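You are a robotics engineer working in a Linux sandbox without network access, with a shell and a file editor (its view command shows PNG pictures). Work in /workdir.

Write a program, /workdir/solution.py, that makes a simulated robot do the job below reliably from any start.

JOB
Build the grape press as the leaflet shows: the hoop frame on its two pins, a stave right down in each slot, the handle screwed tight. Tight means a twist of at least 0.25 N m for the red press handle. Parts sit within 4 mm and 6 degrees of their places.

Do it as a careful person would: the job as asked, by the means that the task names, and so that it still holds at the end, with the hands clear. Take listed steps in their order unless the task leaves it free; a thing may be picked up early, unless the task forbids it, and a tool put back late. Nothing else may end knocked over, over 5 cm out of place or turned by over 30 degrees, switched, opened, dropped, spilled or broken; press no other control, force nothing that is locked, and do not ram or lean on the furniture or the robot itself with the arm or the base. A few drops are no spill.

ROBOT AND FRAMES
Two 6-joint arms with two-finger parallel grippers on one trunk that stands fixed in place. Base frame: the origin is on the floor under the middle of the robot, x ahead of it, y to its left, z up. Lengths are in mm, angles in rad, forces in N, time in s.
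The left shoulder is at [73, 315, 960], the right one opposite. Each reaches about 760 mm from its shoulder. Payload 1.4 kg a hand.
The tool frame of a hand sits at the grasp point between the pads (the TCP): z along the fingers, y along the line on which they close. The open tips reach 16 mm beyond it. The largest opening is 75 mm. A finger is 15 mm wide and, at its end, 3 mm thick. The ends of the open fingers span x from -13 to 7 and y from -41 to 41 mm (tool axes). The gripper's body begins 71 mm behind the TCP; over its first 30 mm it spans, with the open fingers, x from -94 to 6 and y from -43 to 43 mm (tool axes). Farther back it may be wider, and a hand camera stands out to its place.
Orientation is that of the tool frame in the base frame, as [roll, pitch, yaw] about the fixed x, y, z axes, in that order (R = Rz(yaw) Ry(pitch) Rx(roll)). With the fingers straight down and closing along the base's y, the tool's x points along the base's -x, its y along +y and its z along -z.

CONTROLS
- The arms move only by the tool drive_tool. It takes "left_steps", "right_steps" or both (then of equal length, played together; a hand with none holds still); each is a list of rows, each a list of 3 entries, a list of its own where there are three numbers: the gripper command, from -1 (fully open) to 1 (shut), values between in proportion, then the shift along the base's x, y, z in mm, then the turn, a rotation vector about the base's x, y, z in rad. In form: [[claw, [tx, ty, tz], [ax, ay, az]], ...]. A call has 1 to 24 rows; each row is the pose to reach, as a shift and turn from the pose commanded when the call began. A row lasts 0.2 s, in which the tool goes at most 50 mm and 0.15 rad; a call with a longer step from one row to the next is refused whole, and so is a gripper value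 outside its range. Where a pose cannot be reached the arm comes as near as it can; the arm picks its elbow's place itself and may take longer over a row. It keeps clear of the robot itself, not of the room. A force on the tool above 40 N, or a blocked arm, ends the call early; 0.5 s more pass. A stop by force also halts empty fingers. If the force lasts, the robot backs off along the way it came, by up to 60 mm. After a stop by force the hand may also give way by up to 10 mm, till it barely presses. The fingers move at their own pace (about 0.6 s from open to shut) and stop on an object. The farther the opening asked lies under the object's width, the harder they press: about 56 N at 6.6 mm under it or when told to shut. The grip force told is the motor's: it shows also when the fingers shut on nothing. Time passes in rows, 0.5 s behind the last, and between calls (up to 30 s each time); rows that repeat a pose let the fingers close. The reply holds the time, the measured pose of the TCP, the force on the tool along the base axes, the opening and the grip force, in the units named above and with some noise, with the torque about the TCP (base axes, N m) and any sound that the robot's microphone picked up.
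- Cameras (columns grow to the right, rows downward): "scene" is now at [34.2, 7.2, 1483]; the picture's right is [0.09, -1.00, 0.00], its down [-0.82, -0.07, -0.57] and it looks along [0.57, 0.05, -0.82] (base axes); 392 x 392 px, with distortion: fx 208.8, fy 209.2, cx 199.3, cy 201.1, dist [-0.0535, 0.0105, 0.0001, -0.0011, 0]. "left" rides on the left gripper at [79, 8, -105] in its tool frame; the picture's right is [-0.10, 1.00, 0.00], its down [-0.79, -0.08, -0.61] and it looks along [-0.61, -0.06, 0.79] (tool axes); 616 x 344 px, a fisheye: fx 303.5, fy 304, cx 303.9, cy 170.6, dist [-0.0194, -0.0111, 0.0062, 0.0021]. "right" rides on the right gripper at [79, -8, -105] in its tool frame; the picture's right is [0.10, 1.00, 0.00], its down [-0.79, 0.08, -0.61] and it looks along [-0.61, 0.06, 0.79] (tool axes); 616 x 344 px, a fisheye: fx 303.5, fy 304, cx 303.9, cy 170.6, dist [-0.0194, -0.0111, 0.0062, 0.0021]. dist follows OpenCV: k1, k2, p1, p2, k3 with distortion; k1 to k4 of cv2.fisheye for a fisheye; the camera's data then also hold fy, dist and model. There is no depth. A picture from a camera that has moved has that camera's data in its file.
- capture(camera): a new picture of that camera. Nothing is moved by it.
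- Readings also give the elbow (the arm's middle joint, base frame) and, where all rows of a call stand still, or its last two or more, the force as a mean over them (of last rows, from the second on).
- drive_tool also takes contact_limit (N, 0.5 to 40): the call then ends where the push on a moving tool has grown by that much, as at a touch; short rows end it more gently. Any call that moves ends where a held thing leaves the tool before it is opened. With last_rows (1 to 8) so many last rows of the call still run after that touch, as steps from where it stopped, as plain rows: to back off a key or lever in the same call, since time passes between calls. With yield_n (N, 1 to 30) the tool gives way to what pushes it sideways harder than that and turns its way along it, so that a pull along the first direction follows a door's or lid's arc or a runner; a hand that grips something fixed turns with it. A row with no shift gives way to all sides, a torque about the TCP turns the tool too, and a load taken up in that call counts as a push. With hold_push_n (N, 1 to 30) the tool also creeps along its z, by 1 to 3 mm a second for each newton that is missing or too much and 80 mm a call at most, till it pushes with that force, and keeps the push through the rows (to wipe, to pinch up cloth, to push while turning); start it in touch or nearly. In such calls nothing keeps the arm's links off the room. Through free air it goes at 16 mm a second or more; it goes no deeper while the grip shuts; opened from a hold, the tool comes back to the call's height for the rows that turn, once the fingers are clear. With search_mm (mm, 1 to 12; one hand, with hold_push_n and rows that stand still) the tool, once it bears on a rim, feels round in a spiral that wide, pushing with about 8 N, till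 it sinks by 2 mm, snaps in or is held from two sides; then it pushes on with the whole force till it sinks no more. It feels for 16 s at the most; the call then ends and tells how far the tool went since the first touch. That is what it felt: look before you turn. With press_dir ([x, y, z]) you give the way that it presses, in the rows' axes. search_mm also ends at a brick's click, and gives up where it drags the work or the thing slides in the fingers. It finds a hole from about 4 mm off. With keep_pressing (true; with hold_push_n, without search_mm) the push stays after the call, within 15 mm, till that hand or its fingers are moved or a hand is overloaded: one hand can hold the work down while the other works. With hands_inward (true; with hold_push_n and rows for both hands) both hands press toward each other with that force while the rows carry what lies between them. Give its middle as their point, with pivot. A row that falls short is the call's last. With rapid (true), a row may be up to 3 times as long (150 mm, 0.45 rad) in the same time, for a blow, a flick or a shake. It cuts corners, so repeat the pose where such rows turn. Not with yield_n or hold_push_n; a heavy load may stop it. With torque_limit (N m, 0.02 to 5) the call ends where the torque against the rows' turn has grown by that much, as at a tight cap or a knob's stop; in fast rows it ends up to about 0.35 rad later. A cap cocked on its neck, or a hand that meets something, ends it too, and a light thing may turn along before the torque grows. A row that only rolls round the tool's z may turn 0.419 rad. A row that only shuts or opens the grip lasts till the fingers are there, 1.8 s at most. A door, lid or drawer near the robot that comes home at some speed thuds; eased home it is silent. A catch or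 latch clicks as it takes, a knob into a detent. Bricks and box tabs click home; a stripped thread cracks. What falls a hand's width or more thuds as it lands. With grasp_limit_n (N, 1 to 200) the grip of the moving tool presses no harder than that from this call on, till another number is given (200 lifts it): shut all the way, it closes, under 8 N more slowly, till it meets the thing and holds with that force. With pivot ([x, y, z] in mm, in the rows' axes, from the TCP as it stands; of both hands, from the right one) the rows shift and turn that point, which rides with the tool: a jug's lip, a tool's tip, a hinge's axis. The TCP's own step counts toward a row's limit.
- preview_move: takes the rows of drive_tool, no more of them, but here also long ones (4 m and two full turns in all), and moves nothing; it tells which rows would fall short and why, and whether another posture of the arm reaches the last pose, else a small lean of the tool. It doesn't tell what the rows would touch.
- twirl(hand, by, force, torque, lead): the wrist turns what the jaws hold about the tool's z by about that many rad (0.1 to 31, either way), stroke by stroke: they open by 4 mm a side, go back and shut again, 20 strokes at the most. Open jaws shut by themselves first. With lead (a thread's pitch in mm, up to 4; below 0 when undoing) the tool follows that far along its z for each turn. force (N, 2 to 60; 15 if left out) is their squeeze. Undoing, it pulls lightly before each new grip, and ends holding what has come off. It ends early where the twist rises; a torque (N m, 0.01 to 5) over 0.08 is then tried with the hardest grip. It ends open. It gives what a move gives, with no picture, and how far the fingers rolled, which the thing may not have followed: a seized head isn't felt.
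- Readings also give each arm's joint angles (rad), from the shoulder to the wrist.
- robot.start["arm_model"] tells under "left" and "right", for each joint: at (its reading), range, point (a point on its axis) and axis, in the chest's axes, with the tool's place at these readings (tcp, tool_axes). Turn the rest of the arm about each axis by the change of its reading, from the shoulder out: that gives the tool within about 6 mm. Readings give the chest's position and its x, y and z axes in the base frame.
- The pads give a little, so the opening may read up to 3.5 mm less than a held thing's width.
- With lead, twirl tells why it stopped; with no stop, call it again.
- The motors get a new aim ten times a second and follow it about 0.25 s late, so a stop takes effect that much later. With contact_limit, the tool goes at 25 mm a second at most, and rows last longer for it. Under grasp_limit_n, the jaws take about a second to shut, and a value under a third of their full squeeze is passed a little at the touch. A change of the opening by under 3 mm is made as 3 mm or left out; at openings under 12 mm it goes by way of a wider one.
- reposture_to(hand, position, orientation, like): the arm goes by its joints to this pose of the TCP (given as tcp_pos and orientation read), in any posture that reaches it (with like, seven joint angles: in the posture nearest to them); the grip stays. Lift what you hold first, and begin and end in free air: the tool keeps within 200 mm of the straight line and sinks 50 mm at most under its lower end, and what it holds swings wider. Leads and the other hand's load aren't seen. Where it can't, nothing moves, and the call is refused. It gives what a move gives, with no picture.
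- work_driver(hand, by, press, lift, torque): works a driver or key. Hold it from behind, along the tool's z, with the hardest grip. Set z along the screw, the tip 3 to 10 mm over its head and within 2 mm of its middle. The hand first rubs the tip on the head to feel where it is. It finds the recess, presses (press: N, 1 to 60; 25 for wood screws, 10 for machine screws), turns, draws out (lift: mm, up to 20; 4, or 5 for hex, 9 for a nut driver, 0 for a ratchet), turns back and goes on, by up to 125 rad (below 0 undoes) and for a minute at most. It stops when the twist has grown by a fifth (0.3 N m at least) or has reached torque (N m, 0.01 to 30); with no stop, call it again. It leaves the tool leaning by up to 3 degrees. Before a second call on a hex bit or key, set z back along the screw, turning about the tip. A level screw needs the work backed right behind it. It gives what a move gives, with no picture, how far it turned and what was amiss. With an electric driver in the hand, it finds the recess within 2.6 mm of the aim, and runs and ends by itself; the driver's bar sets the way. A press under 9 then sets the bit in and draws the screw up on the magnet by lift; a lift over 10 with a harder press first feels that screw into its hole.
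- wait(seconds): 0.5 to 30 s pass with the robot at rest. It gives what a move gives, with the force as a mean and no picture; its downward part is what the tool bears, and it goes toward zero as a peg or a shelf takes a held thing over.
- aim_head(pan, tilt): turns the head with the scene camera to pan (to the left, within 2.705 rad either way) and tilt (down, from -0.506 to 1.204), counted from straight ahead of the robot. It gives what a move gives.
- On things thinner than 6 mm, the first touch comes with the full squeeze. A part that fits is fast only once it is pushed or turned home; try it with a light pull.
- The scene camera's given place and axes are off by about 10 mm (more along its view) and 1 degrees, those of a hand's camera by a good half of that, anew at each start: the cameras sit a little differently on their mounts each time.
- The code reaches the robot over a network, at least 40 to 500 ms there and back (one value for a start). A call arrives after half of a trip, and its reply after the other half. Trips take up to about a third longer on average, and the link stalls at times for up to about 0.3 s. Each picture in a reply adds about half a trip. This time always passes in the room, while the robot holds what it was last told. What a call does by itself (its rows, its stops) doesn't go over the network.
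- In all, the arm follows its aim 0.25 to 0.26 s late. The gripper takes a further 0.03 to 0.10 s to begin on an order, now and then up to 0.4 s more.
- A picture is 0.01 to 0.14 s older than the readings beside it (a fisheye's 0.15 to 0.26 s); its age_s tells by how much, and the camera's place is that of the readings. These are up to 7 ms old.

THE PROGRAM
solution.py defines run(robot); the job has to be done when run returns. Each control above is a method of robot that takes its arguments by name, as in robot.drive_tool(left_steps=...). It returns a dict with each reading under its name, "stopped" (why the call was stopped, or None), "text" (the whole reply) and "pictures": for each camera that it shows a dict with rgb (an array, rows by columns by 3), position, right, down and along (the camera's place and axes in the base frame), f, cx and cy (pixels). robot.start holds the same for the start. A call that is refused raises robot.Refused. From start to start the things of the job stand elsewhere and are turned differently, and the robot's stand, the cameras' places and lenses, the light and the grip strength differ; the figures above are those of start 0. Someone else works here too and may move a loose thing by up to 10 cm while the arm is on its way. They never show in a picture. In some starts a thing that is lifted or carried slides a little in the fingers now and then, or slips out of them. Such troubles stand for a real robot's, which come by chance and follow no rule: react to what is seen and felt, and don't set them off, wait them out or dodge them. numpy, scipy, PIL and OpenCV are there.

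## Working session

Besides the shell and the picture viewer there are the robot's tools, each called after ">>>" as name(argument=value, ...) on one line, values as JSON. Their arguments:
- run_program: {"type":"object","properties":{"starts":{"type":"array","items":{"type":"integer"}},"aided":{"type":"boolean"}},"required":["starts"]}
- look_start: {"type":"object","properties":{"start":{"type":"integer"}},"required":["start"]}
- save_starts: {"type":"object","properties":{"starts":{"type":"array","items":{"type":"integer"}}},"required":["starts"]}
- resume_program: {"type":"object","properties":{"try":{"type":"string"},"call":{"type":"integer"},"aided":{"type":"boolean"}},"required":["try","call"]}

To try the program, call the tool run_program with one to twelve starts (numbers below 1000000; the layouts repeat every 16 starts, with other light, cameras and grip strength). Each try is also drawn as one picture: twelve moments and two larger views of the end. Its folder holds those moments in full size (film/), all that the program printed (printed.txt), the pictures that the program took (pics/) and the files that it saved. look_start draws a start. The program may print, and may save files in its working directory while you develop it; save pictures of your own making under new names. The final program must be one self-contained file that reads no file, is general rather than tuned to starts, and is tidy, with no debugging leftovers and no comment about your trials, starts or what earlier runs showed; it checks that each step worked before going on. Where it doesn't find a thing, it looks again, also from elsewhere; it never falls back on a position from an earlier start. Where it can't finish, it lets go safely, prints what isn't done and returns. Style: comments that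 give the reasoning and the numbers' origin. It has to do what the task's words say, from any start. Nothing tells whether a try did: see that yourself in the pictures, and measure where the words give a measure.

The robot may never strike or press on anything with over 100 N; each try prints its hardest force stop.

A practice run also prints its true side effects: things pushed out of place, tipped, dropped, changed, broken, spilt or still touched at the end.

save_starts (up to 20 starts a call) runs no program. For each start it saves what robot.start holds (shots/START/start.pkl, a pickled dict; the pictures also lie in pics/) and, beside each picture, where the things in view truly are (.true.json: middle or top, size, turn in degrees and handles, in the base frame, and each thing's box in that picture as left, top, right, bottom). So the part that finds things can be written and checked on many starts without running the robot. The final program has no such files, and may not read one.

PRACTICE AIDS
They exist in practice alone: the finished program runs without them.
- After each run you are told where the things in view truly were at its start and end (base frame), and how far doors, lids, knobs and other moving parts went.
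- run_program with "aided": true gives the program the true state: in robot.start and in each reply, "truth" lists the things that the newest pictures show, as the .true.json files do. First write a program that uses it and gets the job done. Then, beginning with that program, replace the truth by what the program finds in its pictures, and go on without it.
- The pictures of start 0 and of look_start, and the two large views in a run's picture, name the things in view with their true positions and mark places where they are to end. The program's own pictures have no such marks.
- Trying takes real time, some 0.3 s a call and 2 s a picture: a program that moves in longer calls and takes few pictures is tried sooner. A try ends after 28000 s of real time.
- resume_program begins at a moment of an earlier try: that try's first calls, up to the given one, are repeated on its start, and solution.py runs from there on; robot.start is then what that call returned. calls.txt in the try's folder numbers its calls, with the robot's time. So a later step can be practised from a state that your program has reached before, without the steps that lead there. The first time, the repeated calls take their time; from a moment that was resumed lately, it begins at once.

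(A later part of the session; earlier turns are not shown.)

>>> run_program(starts=[215,216,217,218,220,221,222,223,224,225,226,227])

```text
start 215: the program ran to its end; ended at 1536 s after 682 calls; force stops 0; side effects: none; picture: runs/064_start215/film.png
truly, at the start (base frame, mm): grape press base middle [408.0, 57.0, 830.0], turned -88.0 degrees; steel strainer middle [536.0, -158.0, 751.0], turned 174.0 degrees; round pressing board middle [484.0, -389.0, 755.0], turned 129.0 degrees; pressing block middle [418.0, -136.0, 749.0], turned -83.0 degrees; pressing block middle [342.0, -186.0, 749.0], turned -107.0 degrees; pressing block middle [258.0, -170.0, 749.0], turned 64.0 degrees; brass thrust collar middle [456.0, -264.0, 751.0], turned -69.0 degrees; slotted hoop frame middle [490.0, 339.0, 782.0], turned -97.0 degrees; oak stave middle [263.0, 443.0, 802.0], turned -81.0 degrees; oak stave middle [269.0, 402.0, 802.0], turned -81.0 degrees; oak stave middle [276.0, 360.0, 802.0], turned -81.0 degrees; oak stave middle [282.0, 319.0, 802.0], turned -81.0 degrees; oak stave middle [288.0, 277.0, 802.0], turned -81.0 degrees; oak stave middle [295.0, 236.0, 802.0], turned -81.0 degrees; oak stave middle [315.0, 451.0, 802.0], turned -81.0 degrees; oak stave middle [321.0, 410.0, 802.0], turned -81.0 degrees
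truly, at the end (base frame, mm): grape press base middle [408.0, 57.0, 830.0], turned -89.0 degrees; round pressing board middle [418.0, 57.0, 811.0], turned -169.0 degrees; pressing block middle [418.0, 56.0, 835.0], turned -88.0 degrees; pressing block middle [419.0, 59.0, 853.0], turned -178.0 degrees; pressing block middle [420.0, 59.0, 871.0], turned 92.0 degrees; brass thrust collar middle [418.0, 58.0, 891.0], turned -37.0 degrees; slotted hoop frame middle [419.0, 58.0, 816.0], turned 92.0 degrees; oak stave middle [421.0, -10.0, 832.0], turned -178.0 degrees; oak stave middle [479.0, 26.0, 832.0], turned -119.0 degrees; oak stave middle [477.0, 94.0, 832.0], turned -58.0 degrees; oak stave middle [418.0, 126.0, 832.0], turned -178.0 degrees; oak stave middle [360.0, 91.0, 832.0], turned -118.0 degrees; oak stave middle [362.0, 23.0, 832.0], turned -58.0 degrees; oak stave middle [455.0, 0.0, 832.0], turned -148.0 degrees; oak stave middle [487.0, 60.0, 832.0], turned -89.0 degrees; oak stave middle [452.0, 118.0, 832.0], turned 152.0 degrees
block 1: stopped in row 6 (right hand): the held thing left the tool; the commanded pose is now the measured one
The press is built.

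start 216: the program ran to its end; ended at 1392 s after 699 calls; force stops 0; side effects: none; picture: runs/064_start216/film.png
truly, at the start (base frame, mm): grape press base middle [584.0, 41.0, 830.0], turned -92.0 degrees; steel strainer middle [594.0, -207.0, 751.0], turned -77.0 degrees; round pressing board middle [620.0, -389.0, 755.0], turned -74.0 degrees; pressing block middle [441.0, -275.0, 749.0], turned -46.0 degrees; pressing block middle [453.0, -162.0, 749.0], turned -115.0 degrees; pressing block middle [384.0, -103.0, 749.0], turned -92.0 degrees; brass thrust collar middle [489.0, -405.0, 751.0], turned 98.0 degrees; slotted hoop frame middle [588.0, 312.0, 782.0], turned -87.0 degrees; oak stave middle [371.0, 436.0, 802.0], turned -86.0 degrees; oak stave middle [374.0, 394.0, 802.0], turned -86.0 degrees; oak stave middle [377.0, 352.0, 802.0], turned -86.0 degrees; oak stave middle [380.0, 310.0, 802.0], turned -86.0 degrees; oak stave middle [384.0, 268.0, 802.0], turned -86.0 degrees; oak stave middle [387.0, 226.0, 802.0], turned -86.0 degrees; oak stave middle [423.0, 440.0, 802.0], turned -86.0 degrees; oak stave middle [426.0, 398.0, 802.0], turned -86.0 degrees
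truly, at the end (base frame, mm): grape press base middle [445.0, 22.0, 830.0], turned -88.0 degrees; round pressing board middle [455.0, 22.0, 811.0], turned -19.0 degrees; pressing block middle [455.0, 23.0, 853.0], turned 1.0 degrees; pressing block middle [455.0, 22.0, 835.0], turned -89.0 degrees; pressing block middle [455.0, 23.0, 871.0], turned -91.0 degrees; brass thrust collar middle [456.0, 22.0, 891.0], turned 160.0 degrees; slotted hoop frame middle [455.0, 23.0, 816.0], turned -88.0 degrees; oak stave middle [457.0, -46.0, 832.0], turned -178.0 degrees; oak stave middle [515.0, -10.0, 832.0], turned -118.0 degrees; oak stave middle [513.0, 58.0, 832.0], turned 121.0 degrees; oak stave middle [453.0, 90.0, 832.0], turned -178.0 degrees; oak stave middle [396.0, 55.0, 832.0], turned -118.0 degrees; oak stave middle [398.0, -13.0, 832.0], turned -58.0 degrees; oak stave middle [491.0, -35.0, 832.0], turned -148.0 degrees; oak stave middle [523.0, 25.0, 832.0], turned -87.0 degrees; oak stave middle [488.0, 83.0, 832.0], turned 152.0 degrees
The press is built.

start 217: the program ran to its end; ended at 1590 s after 690 calls; force stops 0; side effects: none; picture: runs/064_start217/film.png
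truly, at the start (base frame, mm): grape press base middle [409.0, -409.0, 830.0], turned -135.0 degrees; steel strainer middle [376.0, -654.0, 751.0], turned 42.0 degrees; round pressing board middle [282.0, -786.0, 755.0], turned 148.0 degrees; pressing block middle [252.0, -551.0, 749.0], turned 120.0 degrees; pressing block middle [122.0, -516.0, 749.0], turned 8.0 degrees; pressing block middle [253.0, -324.0, 749.0], turned -141.0 degrees; brass thrust collar middle [183.0, -636.0, 751.0], turned -36.0 degrees; slotted hoop frame middle [642.0, -267.0, 782.0], turned -152.0 degrees; oak stave middle [588.0, -17.0, 802.0], turned -132.0 degrees; oak stave middle [560.0, -49.0, 802.0], turned -132.0 degrees; oak stave middle [532.0, -80.0, 802.0], turned -132.0 degrees; oak stave middle [504.0, -111.0, 802.0], turned -132.0 degrees; oak stave middle [476.0, -142.0, 802.0], turned -132.0 degrees; oak stave middle [448.0, -174.0, 802.0], turned -132.0 degrees; oak stave middle [627.0, -52.0, 802.0], turned -132.0 degrees; oak stave middle [599.0, -83.0, 802.0], turned -132.0 degrees
truly, at the end (base frame, mm): grape press base middle [410.0, -409.0, 830.0], turned -135.0 degrees; steel strainer middle [417.0, -416.0, 785.0], turned 79.0 degrees; round pressing board middle [418.0, -417.0, 811.0], turned -155.0 degrees; pressing block middle [418.0, -416.0, 853.0], turned 135.0 degrees; pressing block middle [419.0, -418.0, 871.0], turned 47.0 degrees; pressing block middle [418.0, -416.0, 835.0], turned 44.0 degrees; brass thrust collar middle [417.0, -418.0, 891.0], turned 17.0 degrees; slotted hoop frame middle [417.0, -417.0, 816.0], turned 45.0 degrees; oak stave middle [369.0, -465.0, 832.0], turned 135.0 degrees; oak stave middle [400.0, -482.0, 832.0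], turned 164.0 degrees; oak stave middle [465.0, -465.0, 832.0], turned -135.0 degrees; oak stave middle [483.0, -399.0, 832.0], turned 105.0 degrees; oak stave middle [435.0, -351.0, 832.0], turned 165.0 degrees; oak stave middle [352.0, -399.0, 832.0], turned -105.0 degrees; oak stave middle [369.0, -369.0, 832.0], turned -135.0 degrees; oak stave middle [435.0, -482.0, 832.0], turned -165.0 degrees
frame: stopped in row 7 (right hand): the held thing left the tool; the commanded pose is now the measured one
The press is built.

start 218: the program ran to its end; ended at 1589 s after 718 calls; force stops 0; side effects: none; picture: runs/064_start218/film.png
truly, at the start (base frame, mm): grape press base middle [527.0, -7.0, 830.0], turned -96.0 degrees; steel strainer middle [620.0, -208.0, 751.0], turned -97.0 degrees; round pressing board middle [702.0, -409.0, 755.0], turned -30.0 degrees; pressing block middle [499.0, -209.0, 749.0], turned -93.0 degrees; pressing block middle [434.0, -223.0, 749.0], turned -90.0 degrees; pressing block middle [350.0, -171.0, 749.0], turned 88.0 degrees; brass thrust collar middle [543.0, -335.0, 751.0], turned -169.0 degrees; slotted hoop frame middle [606.0, 295.0, 782.0], turned -95.0 degrees; oak stave middle [408.0, 384.0, 802.0], turned -90.0 degrees; oak stave middle [408.0, 342.0, 802.0], turned -90.0 degrees; oak stave middle [407.0, 300.0, 802.0], turned -90.0 degrees; oak stave middle [407.0, 258.0, 802.0], turned -90.0 degrees; oak stave middle [407.0, 216.0, 802.0], turned -90.0 degrees; oak stave middle [407.0, 174.0, 802.0], turned -90.0 degrees; oak stave middle [460.0, 384.0, 802.0], turned -90.0 degrees; oak stave middle [460.0, 342.0, 802.0], turned -90.0 degrees
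truly, at the end (base frame, mm): grape press base middle [437.0, 5.0, 830.0], turned -96.0 degrees; steel strainer middle [447.0, 4.0, 785.0], turned -75.0 degrees; round pressing board middle [446.0, 4.0, 811.0], turned 7.0 degrees; pressing block middle [447.0, 4.0, 853.0], turned 175.0 degrees; pressing block middle [447.0, 5.0, 871.0], turned -94.0 degrees; pressing block middle [446.0, 3.0, 835.0], turned 84.0 degrees; brass thrust collar middle [448.0, 4.0, 891.0], turned -130.0 degrees; slotted hoop frame middle [447.0, 5.0, 816.0], turned -96.0 degrees; oak stave middle [440.0, -63.0, 832.0], turned 174.0 degrees; oak stave middle [502.0, -35.0, 832.0], turned -126.0 degrees; oak stave middle [509.0, 33.0, 832.0], turned -66.0 degrees; oak stave middle [487.0, 60.0, 832.0], turned -36.0 degrees; oak stave middle [392.0, 44.0, 832.0], turned -126.0 degrees; oak stave middle [385.0, -23.0, 832.0], turned -66.0 degrees; oak stave middle [474.0, -57.0, 832.0], turned -156.0 degrees; oak stave middle [515.0, -2.0, 832.0], turned -96.0 degrees
The press is built.

start 220: the program ran to its end; ended at 1516 s after 736 calls; force stops 0; side effects: none; picture: runs/064_start220/film.png
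truly, at the start (base frame, mm): grape press base middle [476.0, -50.0, 830.0], turned -90.0 degrees; steel strainer middle [555.0, -268.0, 751.0], turned -88.0 degrees; round pressing board middle [640.0, -463.0, 755.0], turned -24.0 degrees; pressing block middle [659.0, -28.0, 749.0], turned -63.0 degrees; pressing block middle [394.0, -265.0, 749.0], turned -115.0 degrees; pressing block middle [308.0, -72.0, 749.0], turned 93.0 degrees; brass thrust collar middle [678.0, -342.0, 751.0], turned -121.0 degrees; slotted hoop frame middle [554.0, 218.0, 782.0], turned -93.0 degrees; oak stave middle [354.0, 343.0, 802.0], turned -95.0 degrees; oak stave middle [350.0, 302.0, 802.0], turned -95.0 degrees; oak stave middle [347.0, 260.0, 802.0], turned -95.0 degrees; oak stave middle [343.0, 218.0, 802.0], turned -95.0 degrees; oak stave middle [340.0, 176.0, 802.0], turned -95.0 degrees; oak stave middle [336.0, 134.0, 802.0], turned -95.0 degrees; oak stave middle [405.0, 339.0, 802.0], turned -95.0 degrees; oak stave middle [402.0, 297.0, 802.0], turned -95.0 degrees
truly, at the end (base frame, mm): grape press base middle [416.0, -39.0, 830.0], turned -93.0 degrees; steel strainer middle [426.0, -39.0, 785.0], turned -47.0 degrees; round pressing board middle [426.0, -40.0, 811.0], turned 27.0 degrees; pressing block middle [428.0, -38.0, 871.0], turned 86.0 degrees; pressing block middle [427.0, -38.0, 835.0], turned -93.0 degrees; pressing block middle [426.0, -39.0, 853.0], turned -3.0 degrees; brass thrust collar middle [426.0, -40.0, 891.0], turned -73.0 degrees; slotted hoop frame middle [427.0, -39.0, 816.0], turned -93.0 degrees; oak stave middle [458.0, -99.0, 832.0], turned -153.0 degrees; oak stave middle [484.0, -76.0, 832.0], turned -123.0 degrees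; oak stave middle [487.0, -8.0, 832.0], turned -63.0 degrees; oak stave middle [430.0, 29.0, 832.0], turned 177.0 degrees; oak stave middle [370.0, -2.0, 832.0], turned -123.0 degrees; oak stave middle [367.0, -70.0, 832.0], turned -63.0 degrees; oak stave middle [424.0, -107.0, 832.0], turned 177.0 degrees; oak stave middle [495.0, -42.0, 832.0], turned -93.0 degrees
The press is built.

start 221: the program ran to its end; ended at 1467 s after 608 calls; force stops 0; side effects: none; picture: runs/064_start221/film.png
truly, at the start (base frame, mm): grape press base middle [530.0, 59.0, 830.0], turned -93.0 degrees; steel strainer middle [606.0, -188.0, 751.0], turned 96.0 degrees; round pressing board middle [595.0, -357.0, 755.0], turned -180.0 degrees; pressing block middle [483.0, -143.0, 749.0], turned -92.0 degrees; pressing block middle [396.0, -157.0, 749.0], turned -73.0 degrees; pressing block middle [313.0, -83.0, 749.0], turned -95.0 degrees; brass thrust collar middle [355.0, -254.0, 751.0], turned 13.0 degrees; slotted hoop frame middle [565.0, 329.0, 782.0], turned -91.0 degrees; oak stave middle [321.0, 440.0, 802.0], turned -87.0 degrees; oak stave middle [324.0, 398.0, 802.0], turned -87.0 degrees; oak stave middle [326.0, 356.0, 802.0], turned -87.0 degrees; oak stave middle [328.0, 314.0, 802.0], turned -87.0 degrees; oak stave middle [331.0, 272.0, 802.0], turned -87.0 degrees; oak stave middle [333.0, 230.0, 802.0], turned -87.0 degrees; oak stave middle [373.0, 443.0, 802.0], turned -87.0 degrees; oak stave middle [375.0, 401.0, 802.0], turned -87.0 degrees
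truly, at the end (base frame, mm): grape press base middle [447.0, 40.0, 830.0], turned -92.0 degrees; round pressing board middle [457.0, 40.0, 811.0], turned -128.0 degrees; pressing block middle [458.0, 41.0, 835.0], turned -90.0 degrees; pressing block middle [457.0, 39.0, 871.0], turned -93.0 degrees; pressing block middle [458.0, 41.0, 853.0], turned 0.0 degrees; brass thrust collar middle [355.0, -254.0, 751.0], turned 13.0 degrees; slotted hoop frame middle [458.0, 40.0, 816.0], turned -91.0 degrees; oak stave middle [456.0, -27.0, 832.0], turned 179.0 degrees; oak stave middle [516.0, 5.0, 832.0], turned -122.0 degrees; oak stave middle [517.0, 73.0, 832.0], turned 119.0 degrees; oak stave middle [460.0, 109.0, 832.0], turned -1.0 degrees; oak stave middle [400.0, 76.0, 832.0], turned -121.0 degrees; oak stave middle [390.0, 42.0, 832.0], turned -91.0 degrees; oak stave middle [490.0, -19.0, 832.0], turned -151.0 degrees; oak stave middle [526.0, 39.0, 832.0], turned -91.0 degrees; oak stave middle [493.0, 99.0, 832.0], turned 149.0 degrees
stave 10: stopped in row 13 (left hand): the held thing left the tool; the commanded pose is now the measured one
stave 12: no stave is to be found
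stave 12: no grip gets a lying stave to its place
stave 12: no grip gets a lying stave to its place
stave 12: no grip gets a lying stave to its place
stave 12: no grip gets a lying stave to its place
stave 12: no grip gets a lying stave to its place
stave 12: no grip gets a lying stave to its place
stave 12: no grip gets a lying stave to its place
, arguments): job.withdraw(); raise RuntimeError('gave up ' + name)
                                                               ^^^^^^^^^^^^^^^^^^^^^^^^^^^^^^^^^^^^^
RuntimeError: gave up stave 12

start 222: the program ran to its end; ended at 1440 s after 734 calls; force stops 0; side effects: none; picture: runs/064_start222/film.png
truly, at the start (base frame, mm): grape press base middle [432.0, 37.0, 830.0], turned -93.0 degrees; steel strainer middle [542.0, -160.0, 751.0], turned -82.0 degrees; round pressing board middle [545.0, -349.0, 755.0], turned -174.0 degrees; pressing block middle [409.0, -160.0, 749.0], turned -84.0 degrees; pressing block middle [321.0, -154.0, 749.0], turned -82.0 degrees; pressing block middle [402.0, -280.0, 749.0], turned -168.0 degrees; brass thrust collar middle [361.0, -407.0, 751.0], turned -58.0 degrees; slotted hoop frame middle [501.0, 317.0, 782.0], turned -92.0 degrees; oak stave middle [263.0, 455.0, 802.0], turned -77.0 degrees; oak stave middle [272.0, 414.0, 802.0], turned -77.0 degrees; oak stave middle [281.0, 374.0, 802.0], turned -77.0 degrees; oak stave middle [291.0, 333.0, 802.0], turned -77.0 degrees; oak stave middle [300.0, 292.0, 802.0], turned -77.0 degrees; oak stave middle [309.0, 251.0, 802.0], turned -77.0 degrees; oak stave middle [314.0, 467.0, 802.0], turned -77.0 degrees; oak stave middle [323.0, 426.0, 802.0], turned -77.0 degrees
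truly, at the end (base frame, mm): grape press base middle [432.0, 37.0, 830.0], turned -94.0 degrees; steel strainer middle [441.0, 36.0, 785.0], turned -52.0 degrees; round pressing board middle [441.0, 36.0, 811.0], turned -123.0 degrees; pressing block middle [443.0, 35.0, 835.0], turned -96.0 degrees; pressing block middle [443.0, 37.0, 853.0], turned -4.0 degrees; pressing block middle [443.0, 37.0, 871.0], turned -94.0 degrees; brass thrust collar middle [444.0, 36.0, 891.0], turned 10.0 degrees; slotted hoop frame middle [442.0, 37.0, 816.0], turned -94.0 degrees; oak stave middle [438.0, -31.0, 832.0], turned 176.0 degrees; oak stave middle [498.0, -1.0, 832.0], turned -124.0 degrees; oak stave middle [503.0, 68.0, 832.0], turned -64.0 degrees; oak stave middle [447.0, 105.0, 832.0], turned -4.0 degrees; oak stave middle [386.0, 75.0, 832.0], turned -124.0 degrees; oak stave middle [381.0, 7.0, 832.0], turned -64.0 degrees; oak stave middle [472.0, -24.0, 832.0], turned -154.0 degrees; oak stave middle [510.0, 33.0, 832.0], turned -94.0 degrees
frame: the fingers missed the frame
frame: the fingers missed the frame
frame: the fingers missed the frame
frame: the fingers missed the frame
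The press is built.

start 223: the program ran to its end; ended at 1366 s after 693 calls; force stops 0; side effects: none; picture: runs/064_start223/film.png
truly, at the start (base frame, mm): grape press base middle [520.0, 97.0, 830.0], turned -96.0 degrees; steel strainer middle [633.0, -109.0, 751.0], turned -96.0 degrees; round pressing board middle [665.0, -349.0, 755.0], turned 72.0 degrees; pressing block middle [552.0, -234.0, 749.0], turned -172.0 degrees; pressing block middle [496.0, -93.0, 749.0], turned -127.0 degrees; pressing block middle [389.0, -116.0, 749.0], turned -73.0 degrees; brass thrust collar middle [386.0, -243.0, 751.0], turned 110.0 degrees; slotted hoop frame middle [605.0, 374.0, 782.0], turned -96.0 degrees; oak stave middle [385.0, 529.0, 802.0], turned -88.0 degrees; oak stave middle [387.0, 487.0, 802.0], turned -88.0 degrees; oak stave middle [388.0, 445.0, 802.0], turned -88.0 degrees; oak stave middle [389.0, 403.0, 802.0], turned -88.0 degrees; oak stave middle [390.0, 361.0, 802.0], turned -88.0 degrees; oak stave middle [391.0, 319.0, 802.0], turned -88.0 degrees; oak stave middle [437.0, 530.0, 802.0], turned -88.0 degrees; oak stave middle [439.0, 488.0, 802.0], turned -88.0 degrees
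truly, at the end (base frame, mm): grape press base middle [441.0, 84.0, 830.0], turned -95.0 degrees; steel strainer middle [451.0, 83.0, 785.0], turned -75.0 degrees; round pressing board middle [451.0, 82.0, 811.0], turned 122.0 degrees; pressing block middle [453.0, 83.0, 871.0], turned -93.0 degrees; pressing block middle [453.0, 83.0, 835.0], turned -95.0 degrees; pressing block middle [453.0, 83.0, 853.0], turned -5.0 degrees; brass thrust collar middle [453.0, 82.0, 891.0], turned 134.0 degrees; slotted hoop frame middle [452.0, 83.0, 816.0], turned -95.0 degrees; oak stave middle [446.0, 15.0, 832.0], turned 175.0 degrees; oak stave middle [507.0, 43.0, 832.0], turned -125.0 degrees; oak stave middle [513.0, 112.0, 832.0], turned -66.0 degrees; oak stave middle [458.0, 151.0, 832.0], turned 175.0 degrees; oak stave middle [397.0, 122.0, 832.0], turned -125.0 degrees; oak stave middle [390.0, 54.0, 832.0], turned -65.0 degrees; oak stave middle [481.0, 21.0, 832.0], turned -155.0 degrees; oak stave middle [520.0, 77.0, 832.0], turned -95.0 degrees
The press is built.

start 224: the program ran to its end; ended at 1598 s after 781 calls; force stops 0; side effects: none; picture: runs/064_start224/film.png
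truly, at the start (base frame, mm): grape press base middle [635.0, 61.0, 830.0], turned -88.0 degrees; steel strainer middle [707.0, -171.0, 751.0], turned -100.0 degrees; round pressing board middle [751.0, -352.0, 755.0], turned 110.0 degrees; pressing block middle [510.0, -376.0, 749.0], turned 18.0 degrees; pressing block middle [412.0, 48.0, 749.0], turned -118.0 degrees; pressing block middle [496.0, -135.0, 749.0], turned 86.0 degrees; brass thrust collar middle [557.0, -173.0, 751.0], turned 102.0 degrees; slotted hoop frame middle [629.0, 327.0, 782.0], turned -104.0 degrees; oak stave middle [435.0, 449.0, 802.0], turned -93.0 degrees; oak stave middle [432.0, 407.0, 802.0], turned -93.0 degrees; oak stave middle [430.0, 365.0, 802.0], turned -93.0 degrees; oak stave middle [428.0, 323.0, 802.0], turned -93.0 degrees; oak stave middle [425.0, 281.0, 802.0], turned -93.0 degrees; oak stave middle [423.0, 239.0, 802.0], turned -93.0 degrees; oak stave middle [487.0, 446.0, 802.0], turned -93.0 degrees; oak stave middle [484.0, 404.0, 802.0], turned -93.0 degrees
truly, at the end (base frame, mm): grape press base middle [490.0, 59.0, 830.0], turned -88.0 degrees; steel strainer middle [500.0, 59.0, 785.0], turned -81.0 degrees; round pressing board middle [500.0, 59.0, 811.0], turned 150.0 degrees; pressing block middle [500.0, 61.0, 853.0], turned 1.0 degrees; pressing block middle [502.0, 61.0, 871.0], turned 92.0 degrees; pressing block middle [500.0, 61.0, 835.0], turned 92.0 degrees; brass thrust collar middle [500.0, 60.0, 891.0], turned 125.0 degrees; slotted hoop frame middle [501.0, 60.0, 816.0], turned -88.0 degrees; oak stave middle [504.0, -7.0, 832.0], turned -178.0 degrees; oak stave middle [561.0, 29.0, 832.0], turned -118.0 degrees; oak stave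 middle [559.0, 96.0, 832.0], turned -58.0 degrees; oak stave middle [499.0, 129.0, 832.0], turned -178.0 degrees; oak stave middle [441.0, 93.0, 832.0], turned -118.0 degrees; oak stave middle [444.0, 25.0, 832.0], turned -58.0 degrees; oak stave middle [538.0, 3.0, 832.0], turned -148.0 degrees; oak stave middle [569.0, 63.0, 832.0], turned -88.0 degrees
base: stopped in row 6 (left hand): the held thing left the tool; the commanded pose is now the measured one
collar: the fingers missed the collar
The press is built.

start 225: the program ran to its end; ended at 1849 s after 950 calls; force stops 0; side effects: none; picture: runs/064_start225/film.png
truly, at the start (base frame, mm): grape press base middle [658.0, 88.0, 830.0], turned -86.0 degrees; steel strainer middle [754.0, -110.0, 751.0], turned -83.0 degrees; round pressing board middle [732.0, -276.0, 755.0], turned -52.0 degrees; pressing block middle [621.0, -101.0, 749.0], turned -72.0 degrees; pressing block middle [521.0, -101.0, 749.0], turned -100.0 degrees; pressing block middle [456.0, -93.0, 749.0], turned 81.0 degrees; brass thrust collar middle [569.0, -322.0, 751.0], turned -170.0 degrees; slotted hoop frame middle [694.0, 389.0, 782.0], turned -69.0 degrees; oak stave middle [468.0, 490.0, 802.0], turned -86.0 degrees; oak stave middle [471.0, 448.0, 802.0], turned -86.0 degrees; oak stave middle [474.0, 406.0, 802.0], turned -86.0 degrees; oak stave middle [477.0, 364.0, 802.0], turned -86.0 degrees; oak stave middle [480.0, 322.0, 802.0], turned -86.0 degrees; oak stave middle [483.0, 280.0, 802.0], turned -86.0 degrees; oak stave middle [519.0, 493.0, 802.0], turned -86.0 degrees; oak stave middle [523.0, 452.0, 802.0], turned -86.0 degrees
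truly, at the end (base frame, mm): grape press base middle [528.0, 112.0, 830.0], turned -88.0 degrees; round pressing board middle [538.0, 112.0, 811.0], turned 15.0 degrees; pressing block middle [538.0, 112.0, 871.0], turned 91.0 degrees; pressing block middle [538.0, 111.0, 835.0], turned 92.0 degrees; pressing block middle [538.0, 112.0, 853.0], turned -178.0 degrees; brass thrust collar middle [537.0, 112.0, 891.0], turned -118.0 degrees; slotted hoop frame middle [538.0, 113.0, 816.0], turned -89.0 degrees; oak stave middle [540.0, 45.0, 832.0], turned -179.0 degrees; oak stave middle [598.0, 81.0, 832.0], turned -119.0 degrees; oak stave middle [596.0, 148.0, 832.0], turned -59.0 degrees; oak stave middle [571.0, 173.0, 832.0], turned 151.0 degrees; oak stave middle [479.0, 145.0, 832.0], turned -119.0 degrees; oak stave middle [481.0, 78.0, 832.0], turned -59.0 degrees; oak stave middle [574.0, 55.0, 832.0], turned -148.0 degrees; oak stave middle [606.0, 114.0, 832.0], turned -89.0 degrees; oak stave middle [537.0, 181.0, 832.0], turned -179.0 degrees
board: stopped in row 5 (right hand): the held thing left the tool; the commanded pose is now the measured one
board: stopped in row 6 (right hand): the held thing left the tool; the commanded pose is now the measured one
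frame: the frame is not in the fingers as it was
The press is built.

start 226: the program ran to its end; ended at 1447 s after 694 calls; force stops 0; side effects: none; picture: runs/064_start226/film.png
truly, at the start (base frame, mm): grape press base middle [494.0, 52.0, 830.0], turned -96.0 degrees; steel strainer middle [563.0, -190.0, 751.0], turned -117.0 degrees; round pressing board middle [544.0, -385.0, 755.0], turned 178.0 degrees; pressing block middle [306.0, 70.0, 749.0], turned -83.0 degrees; pressing block middle [443.0, -150.0, 749.0], turned -101.0 degrees; pressing block middle [308.0, -155.0, 749.0], turned -89.0 degrees; brass thrust collar middle [406.0, -384.0, 751.0], turned -57.0 degrees; slotted hoop frame middle [544.0, 310.0, 782.0], turned -98.0 degrees; oak stave middle [340.0, 461.0, 802.0], turned -92.0 degrees; oak stave middle [338.0, 419.0, 802.0], turned -92.0 degrees; oak stave middle [337.0, 377.0, 802.0], turned -92.0 degrees; oak stave middle [335.0, 335.0, 802.0], turned -92.0 degrees; oak stave middle [334.0, 293.0, 802.0], turned -92.0 degrees; oak stave middle [332.0, 251.0, 802.0], turned -92.0 degrees; oak stave middle [392.0, 459.0, 802.0], turned -92.0 degrees; oak stave middle [390.0, 417.0, 802.0], turned -92.0 degrees
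truly, at the end (base frame, mm): grape press base middle [411.0, 39.0, 830.0], turned -91.0 degrees; steel strainer middle [421.0, 39.0, 785.0], turned -83.0 degrees; round pressing board middle [422.0, 38.0, 811.0], turned -130.0 degrees; pressing block middle [423.0, 40.0, 871.0], turned -88.0 degrees; pressing block middle [421.0, 40.0, 835.0], turned -91.0 degrees; pressing block middle [421.0, 40.0, 853.0], turned -1.0 degrees; brass thrust collar middle [424.0, 38.0, 891.0], turned 0.0 degrees; slotted hoop frame middle [422.0, 39.0, 816.0], turned 89.0 degrees; oak stave middle [421.0, -29.0, 832.0], turned 179.0 degrees; oak stave middle [480.0, 4.0, 832.0], turned -121.0 degrees; oak stave middle [481.0, 72.0, 832.0], turned 119.0 degrees; oak stave middle [423.0, 107.0, 832.0], turned 179.0 degrees; oak stave middle [364.0, 74.0, 832.0], turned -121.0 degrees; oak stave middle [363.0, 6.0, 832.0], turned -61.0 degrees; oak stave middle [455.0, -20.0, 832.0], turned -151.0 degrees; oak stave middle [490.0, 38.0, 832.0], turned -91.0 degrees
The press is built.

start 227: the program ran to its end; ended at 1397 s after 722 calls; force stops 0; side effects: none; picture: runs/064_start227/film.png
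truly, at the start (base frame, mm): grape press base middle [573.0, 50.0, 830.0], turned -92.0 degrees; steel strainer middle [632.0, -168.0, 751.0], turned -90.0 degrees; round pressing board middle [674.0, -317.0, 755.0], turned -89.0 degrees; pressing block middle [736.0, -188.0, 749.0], turned -96.0 degrees; pressing block middle [544.0, -409.0, 749.0], turned -111.0 degrees; pressing block middle [455.0, -247.0, 749.0], turned -3.0 degrees; brass thrust collar middle [522.0, -111.0, 751.0], turned -147.0 degrees; slotted hoop frame middle [664.0, 348.0, 782.0], turned -75.0 degrees; oak stave middle [413.0, 473.0, 802.0], turned -85.0 degrees; oak stave middle [417.0, 431.0, 802.0], turned -85.0 degrees; oak stave middle [420.0, 390.0, 802.0], turned -85.0 degrees; oak stave middle [424.0, 348.0, 802.0], turned -85.0 degrees; oak stave middle [427.0, 306.0, 802.0], turned -85.0 degrees; oak stave middle [431.0, 264.0, 802.0], turned -85.0 degrees; oak stave middle [465.0, 478.0, 802.0], turned -85.0 degrees; oak stave middle [469.0, 436.0, 802.0], turned -85.0 degrees
truly, at the end (base frame, mm): grape press base middle [480.0, 61.0, 830.0], turned -94.0 degrees; round pressing board middle [491.0, 61.0, 811.0], turned -53.0 degrees; pressing block middle [493.0, 61.0, 871.0], turned -94.0 degrees; pressing block middle [490.0, 61.0, 853.0], turned 176.0 degrees; pressing block middle [491.0, 62.0, 835.0], turned 86.0 degrees; brass thrust collar middle [491.0, 61.0, 891.0], turned -131.0 degrees; slotted hoop frame middle [492.0, 61.0, 816.0], turned -94.0 degrees; oak stave middle [488.0, -7.0, 832.0], turned 176.0 degrees; oak stave middle [548.0, 23.0, 832.0], turned -124.0 degrees; oak stave middle [553.0, 91.0, 832.0], turned -64.0 degrees; oak stave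 middle [496.0, 129.0, 832.0], turned 176.0 degrees; oak stave middle [435.0, 99.0, 832.0], turned -124.0 degrees; oak stave middle [431.0, 31.0, 832.0], turned -64.0 degrees; oak stave middle [522.0, 0.0, 832.0], turned -153.0 degrees; oak stave middle [559.0, 57.0, 832.0], turned -94.0 degrees; oak stave middle [529.0, 118.0, 832.0], turned 146.0 degrees
stave 10: stopped in row 5 (left hand): the held thing left the tool; the commanded pose is now the measured one
The press is built.
```

```bash
cd /workdir; ls runs | tail -30; wc -l src/*.py
```

```text
061_start199
061_start200
061_start201
061_start202
061_start203
062_start204
062_start205
062_start206
062_start207
062_start208
062_start209
062_start210
062_start211
062_start212
062_start213
062_start214
062_start219
063_start214
064_start215
064_start216
064_start217
064_start218
064_start220
064_start221
064_start222
064_start223
064_start224
064_start225
064_start226
064_start227
   181 src/a_geom.py
   466 src/b_vision.py
   206 src/c_parts.py
   218 src/d_arm.py
   424 src/e_world.py
   180 src/f_plan.py
   519 src/g_hands.py
   380 src/h_job.py
  2574 total
```

```bash
cd /workdir; ls runs/064_start221 | head -50; tail -60 runs/064_start221/log.txt | cut -c1-220; cat runs/064_start221/printed.txt | tail -20 | cut -c1-220
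```

```text
calls.txt
ck00.pkl
ck01.pkl
ck02.pkl
ck03.pkl
ck04.pkl
ck05.pkl
ck06.pkl
ck07.pkl
ck08.pkl
ck09.pkl
ck10.pkl
ck11.pkl
ck12.pkl
ck13.pkl
ck14.pkl
ck15.pkl
ck16.pkl
ck17.pkl
ck18.pkl
ck19.pkl
ck20.pkl
fail.pkl
film
film.png
log.txt
ov
pics
printed.txt
solution.py
1270.3 c572   settle left 2 at [361.4 195.1 942.6] miss [ 0.1  0.4 -1. ] [ 3.6 -1.   0.6] lag [-0.5  0.4  3.6 -3.7  3.8  1.3]
1270.3 c573    as lying stave 0.00
1270.3 c573   locate lying stave False [413.4 177.5] -> [413.4 177.5] yaw 133
1270.3 c573 look 158 left hand:0.95(0.0) rack:0.98/133(1.5,0.1) base:0.68/1080(0.2,0.0) !lyin:0.12/92(0.0,0.0) coll:0.80/88(0.3,0.0)
1275.3 c574   settle left 1 at [373.4 213.9 942.4] miss [-0.9  0.5 -0.9] [-0.5  2.3  0.5] lag [ 1.  -1.5  7.  -2.4 -1.   0. ]
1275.3 c575    as lying stave 0.72
1275.3 c575   locate lying stave True [413.4 177.5] -> [399.8 180.6] yaw 109
1275.3 c575 look 159 left hand:0.95(0.0) rack:0.99/80(0.8,0.1) base:0.73/960(0.2,0.0) !lyin:0.15/92(0.0,0.0) coll:0.89/28(0.4,0.0) lyin:0.72/83(0.1,0.0)
1275.3 c575 grip lying stave left hold [ 0.  20.   0.   2.5 26.  40.   0.2] tilt 25 turns 180 0 0.7s
1275.3 c575 grip lying stave left hold [ 0.  20.   0.   2.5 26.  40.   0.2] tilt 25 turns 180 0 0.5s
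1275.3 c575 PRINT stave 12: no grip gets a lying stave to its place
1313.2 c579    as lying stave 0.86
1313.2 c579   locate lying stave True [399.8 180.6] -> [411. 180.] yaw 134
1313.2 c579 look 160 scene rack:0.95/371(0.0,0.0) base:0.69/2381(0.0,0.0) handl:0.84/150(0.0,0.0) !lyin:0.22/77(0.0,0.0) coll:0.77/91(0.0,0.0) lyin:0.87/84(0.3,2.0)
1321.4 c581   settle left 2 at [360.1 198.1 942.2] miss [-1.1 -0.4 -0.6] [-0.4 -0.3 -1.2] lag [-2.1 -3.7  7.6 -4.2 -0.2  1. ]
1321.4 c582    as lying stave 0.00
1321.4 c582   locate lying stave False [411. 180.] -> [411. 180.] yaw 134
1321.4 c582 look 161 left hand:0.94(0.0) rack:0.99/140(0.7,0.1) base:0.67/1048(0.2,0.0) !lyin:0.14/94(0.0,0.0) coll:0.84/88(0.4,0.0)
1326.4 c583   settle left 1 at [370.4 216.7 941.9] miss [-0.4 -0.1 -0.4] [-3.  -3.2 -3.2] lag [-0.2 -4.9  8.  -6.8 -1.7 -2.4]
1326.4 c584    as lying stave 0.73
1326.4 c584   locate lying stave True [411. 180.] -> [400.5 179. ] yaw 110
1326.4 c584 look 162 left hand:0.95(0.0) rack:0.99/87(1.1,0.1) base:0.74/924(0.1,0.0) !lyin:0.13/94(0.0,0.0) coll:0.93/29(0.2,0.0) lyin:0.73/83(0.0,0.0)
1326.4 c584 grip lying stave left hold [ 0.  20.   0.   2.5 26.  40.   0.2] tilt 31 turns 180 0 0.5s
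1326.4 c584 grip lying stave left hold [ 0.  20.   0.   2.5 26.  40.   0.2] tilt 31 turns 180 0 0.3s
1326.4 c584 PRINT stave 12: no grip gets a lying stave to its place
1364.4 c588    as lying stave 0.84
1364.4 c588   locate lying stave True [400.5 179. ] -> [416.  174.4] yaw 134
1364.4 c588 look 163 scene rack:0.95/371(0.0,0.0) base:0.69/2381(0.0,0.0) handl:0.84/150(0.0,0.0) !lyin:0.27/77(0.0,0.0) coll:0.76/91(0.0,0.0) lyin:0.90/88(0.1,2.1)
1372.7 c590   settle left 2 at [365.6 191.9 943.2] miss [-1.5  0.8 -1.7] [1.8 6.2 3. ] lag [ 1.2  0.2  7.7 -1.2 -0.4  1.8]
1372.7 c591    as lying stave 0.00
1372.7 c591   locate lying stave False [416.  174.4] -> [416.  174.4] yaw 134
1372.7 c591 look 164 left hand:0.93(0.0) rack:0.98/123(1.0,0.1) base:0.68/1123(0.4,0.0) !lyin:0.13/92(0.0,0.0) coll:0.92/88(0.5,0.1)
1377.6 c592   settle left 1 at [376.8 211.2 941.9] miss [-1.5  0.3 -0.4] [ 0.4 -1.7 -4.6] lag [-1.7 -7.  11.6 -5.5  1.6 -1.8]
1377.6 c593    as lying stave 0.72
1377.6 c593   locate lying stave True [416.  174.4] -> [401.9 173.7] yaw 109
1377.6 c593 look 165 left hand:0.95(0.0) rack:0.99/75(1.2,0.1) base:0.74/970(0.1,0.0) !lyin:0.17/92(0.0,0.0) coll:0.92/36(0.2,0.0) lyin:0.72/82(0.0,0.0)
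1377.6 c593 grip lying stave left hold [ 3.1 20.   0.   2.5 26.  40.   0.2] tilt 10 turns 0 0 0.5s
1377.6 c593 grip lying stave left hold [ 3.1 20.   0.   2.5 26.  40.   0.2] tilt 10 turns 0 0 0.4s
1377.6 c593 PRINT stave 12: no grip gets a lying stave to its place
1415.5 c597    as lying stave 0.80
1415.5 c597   locate lying stave True [401.9 173.7] -> [415.5 175.2] yaw 133
1415.5 c597 look 166 scene rack:0.95/371(0.0,0.0) base:0.70/2381(0.0,0.0) handl:0.83/150(0.0,0.0) !lyin:0.28/78(0.0,0.0) coll:0.79/91(0.0,0.0) lyin:0.83/86(0.2,2.1)
1423.8 c599   settle left 2 at [364.6 193.  942.1] miss [-1.   0.4 -0.5] [ 1.6  0.1 -0.5] lag [-0.7 -3.2  6.7 -2.7  1.6  0.3]
1423.8 c600    as lying stave 0.00
1423.8 c600   locate lying stave False [415.5 175.2] -> [415.5 175.2] yaw 133
1423.8 c600 look 167 left hand:0.94(0.0) rack:0.98/128(1.1,0.1) base:0.68/1105(0.2,0.0) !lyin:0.15/94(0.0,0.0) coll:0.86/88(0.2,0.0)
1428.7 c601   settle left 1 at [376.  211.7 941.8] miss [-1.2  0.5 -0.2] [ 1.2 -0.2  4.2] lag [-0.  -4.3  8.  -2.5  1.3  4.7]
1428.7 c602    as lying stave 0.73
1428.7 c602   locate lying stave True [415.5 175.2] -> [401.7 174.6] yaw 109
1428.7 c602 look 168 left hand:0.96(0.0) rack:0.99/75(0.7,0.1) base:0.72/970(0.1,0.0) !lyin:0.14/92(0.0,0.0) coll:0.93/27(0.2,0.0) lyin:0.74/81(0.0,0.0)
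1428.7 c602 grip lying stave left hold [ 0.  20.   0.   2.5 26.  40.   0.2] tilt 31 turns 180 0 0.5s
1428.7 c602 grip lying stave left hold [ 0.  20.   0.   2.5 26.  40.   0.2] tilt 31 turns 180 0 0.3s
1428.7 c602 PRINT stave 12: no grip gets a lying stave to its place
1466.5 c605 Traceback (most recent call last):
  File "solution.py", line 2725, in dev_run
    if not job.attempt(name, step, arguments): job.withdraw(); raise RuntimeError('gave up ' + name)
                                                               ^^^^^^^^^^^^^^^^^^^^^^^^^^^^^^^^^^^^^
RuntimeError: gave up stave 12

1466.5 c605 ===== FAIL
stave 10: stopped in row 13 (left hand): the held thing left the tool; the commanded pose is now the measured one
stave 12: no stave is to be found
stave 12: no grip gets a lying stave to its place
stave 12: no grip gets a lying stave to its place
stave 12: no grip gets a lying stave to its place
stave 12: no grip gets a lying stave to its place
stave 12: no grip gets a lying stave to its place
stave 12: no grip gets a lying stave to its place
stave 12: no grip gets a lying stave to its place
, arguments): job.withdraw(); raise RuntimeError('gave up ' + name)
                                                               ^^^^^^^^^^^^^^^^^^^^^^^^^^^^^^^^^^^^^
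RuntimeError: gave up stave 12
```

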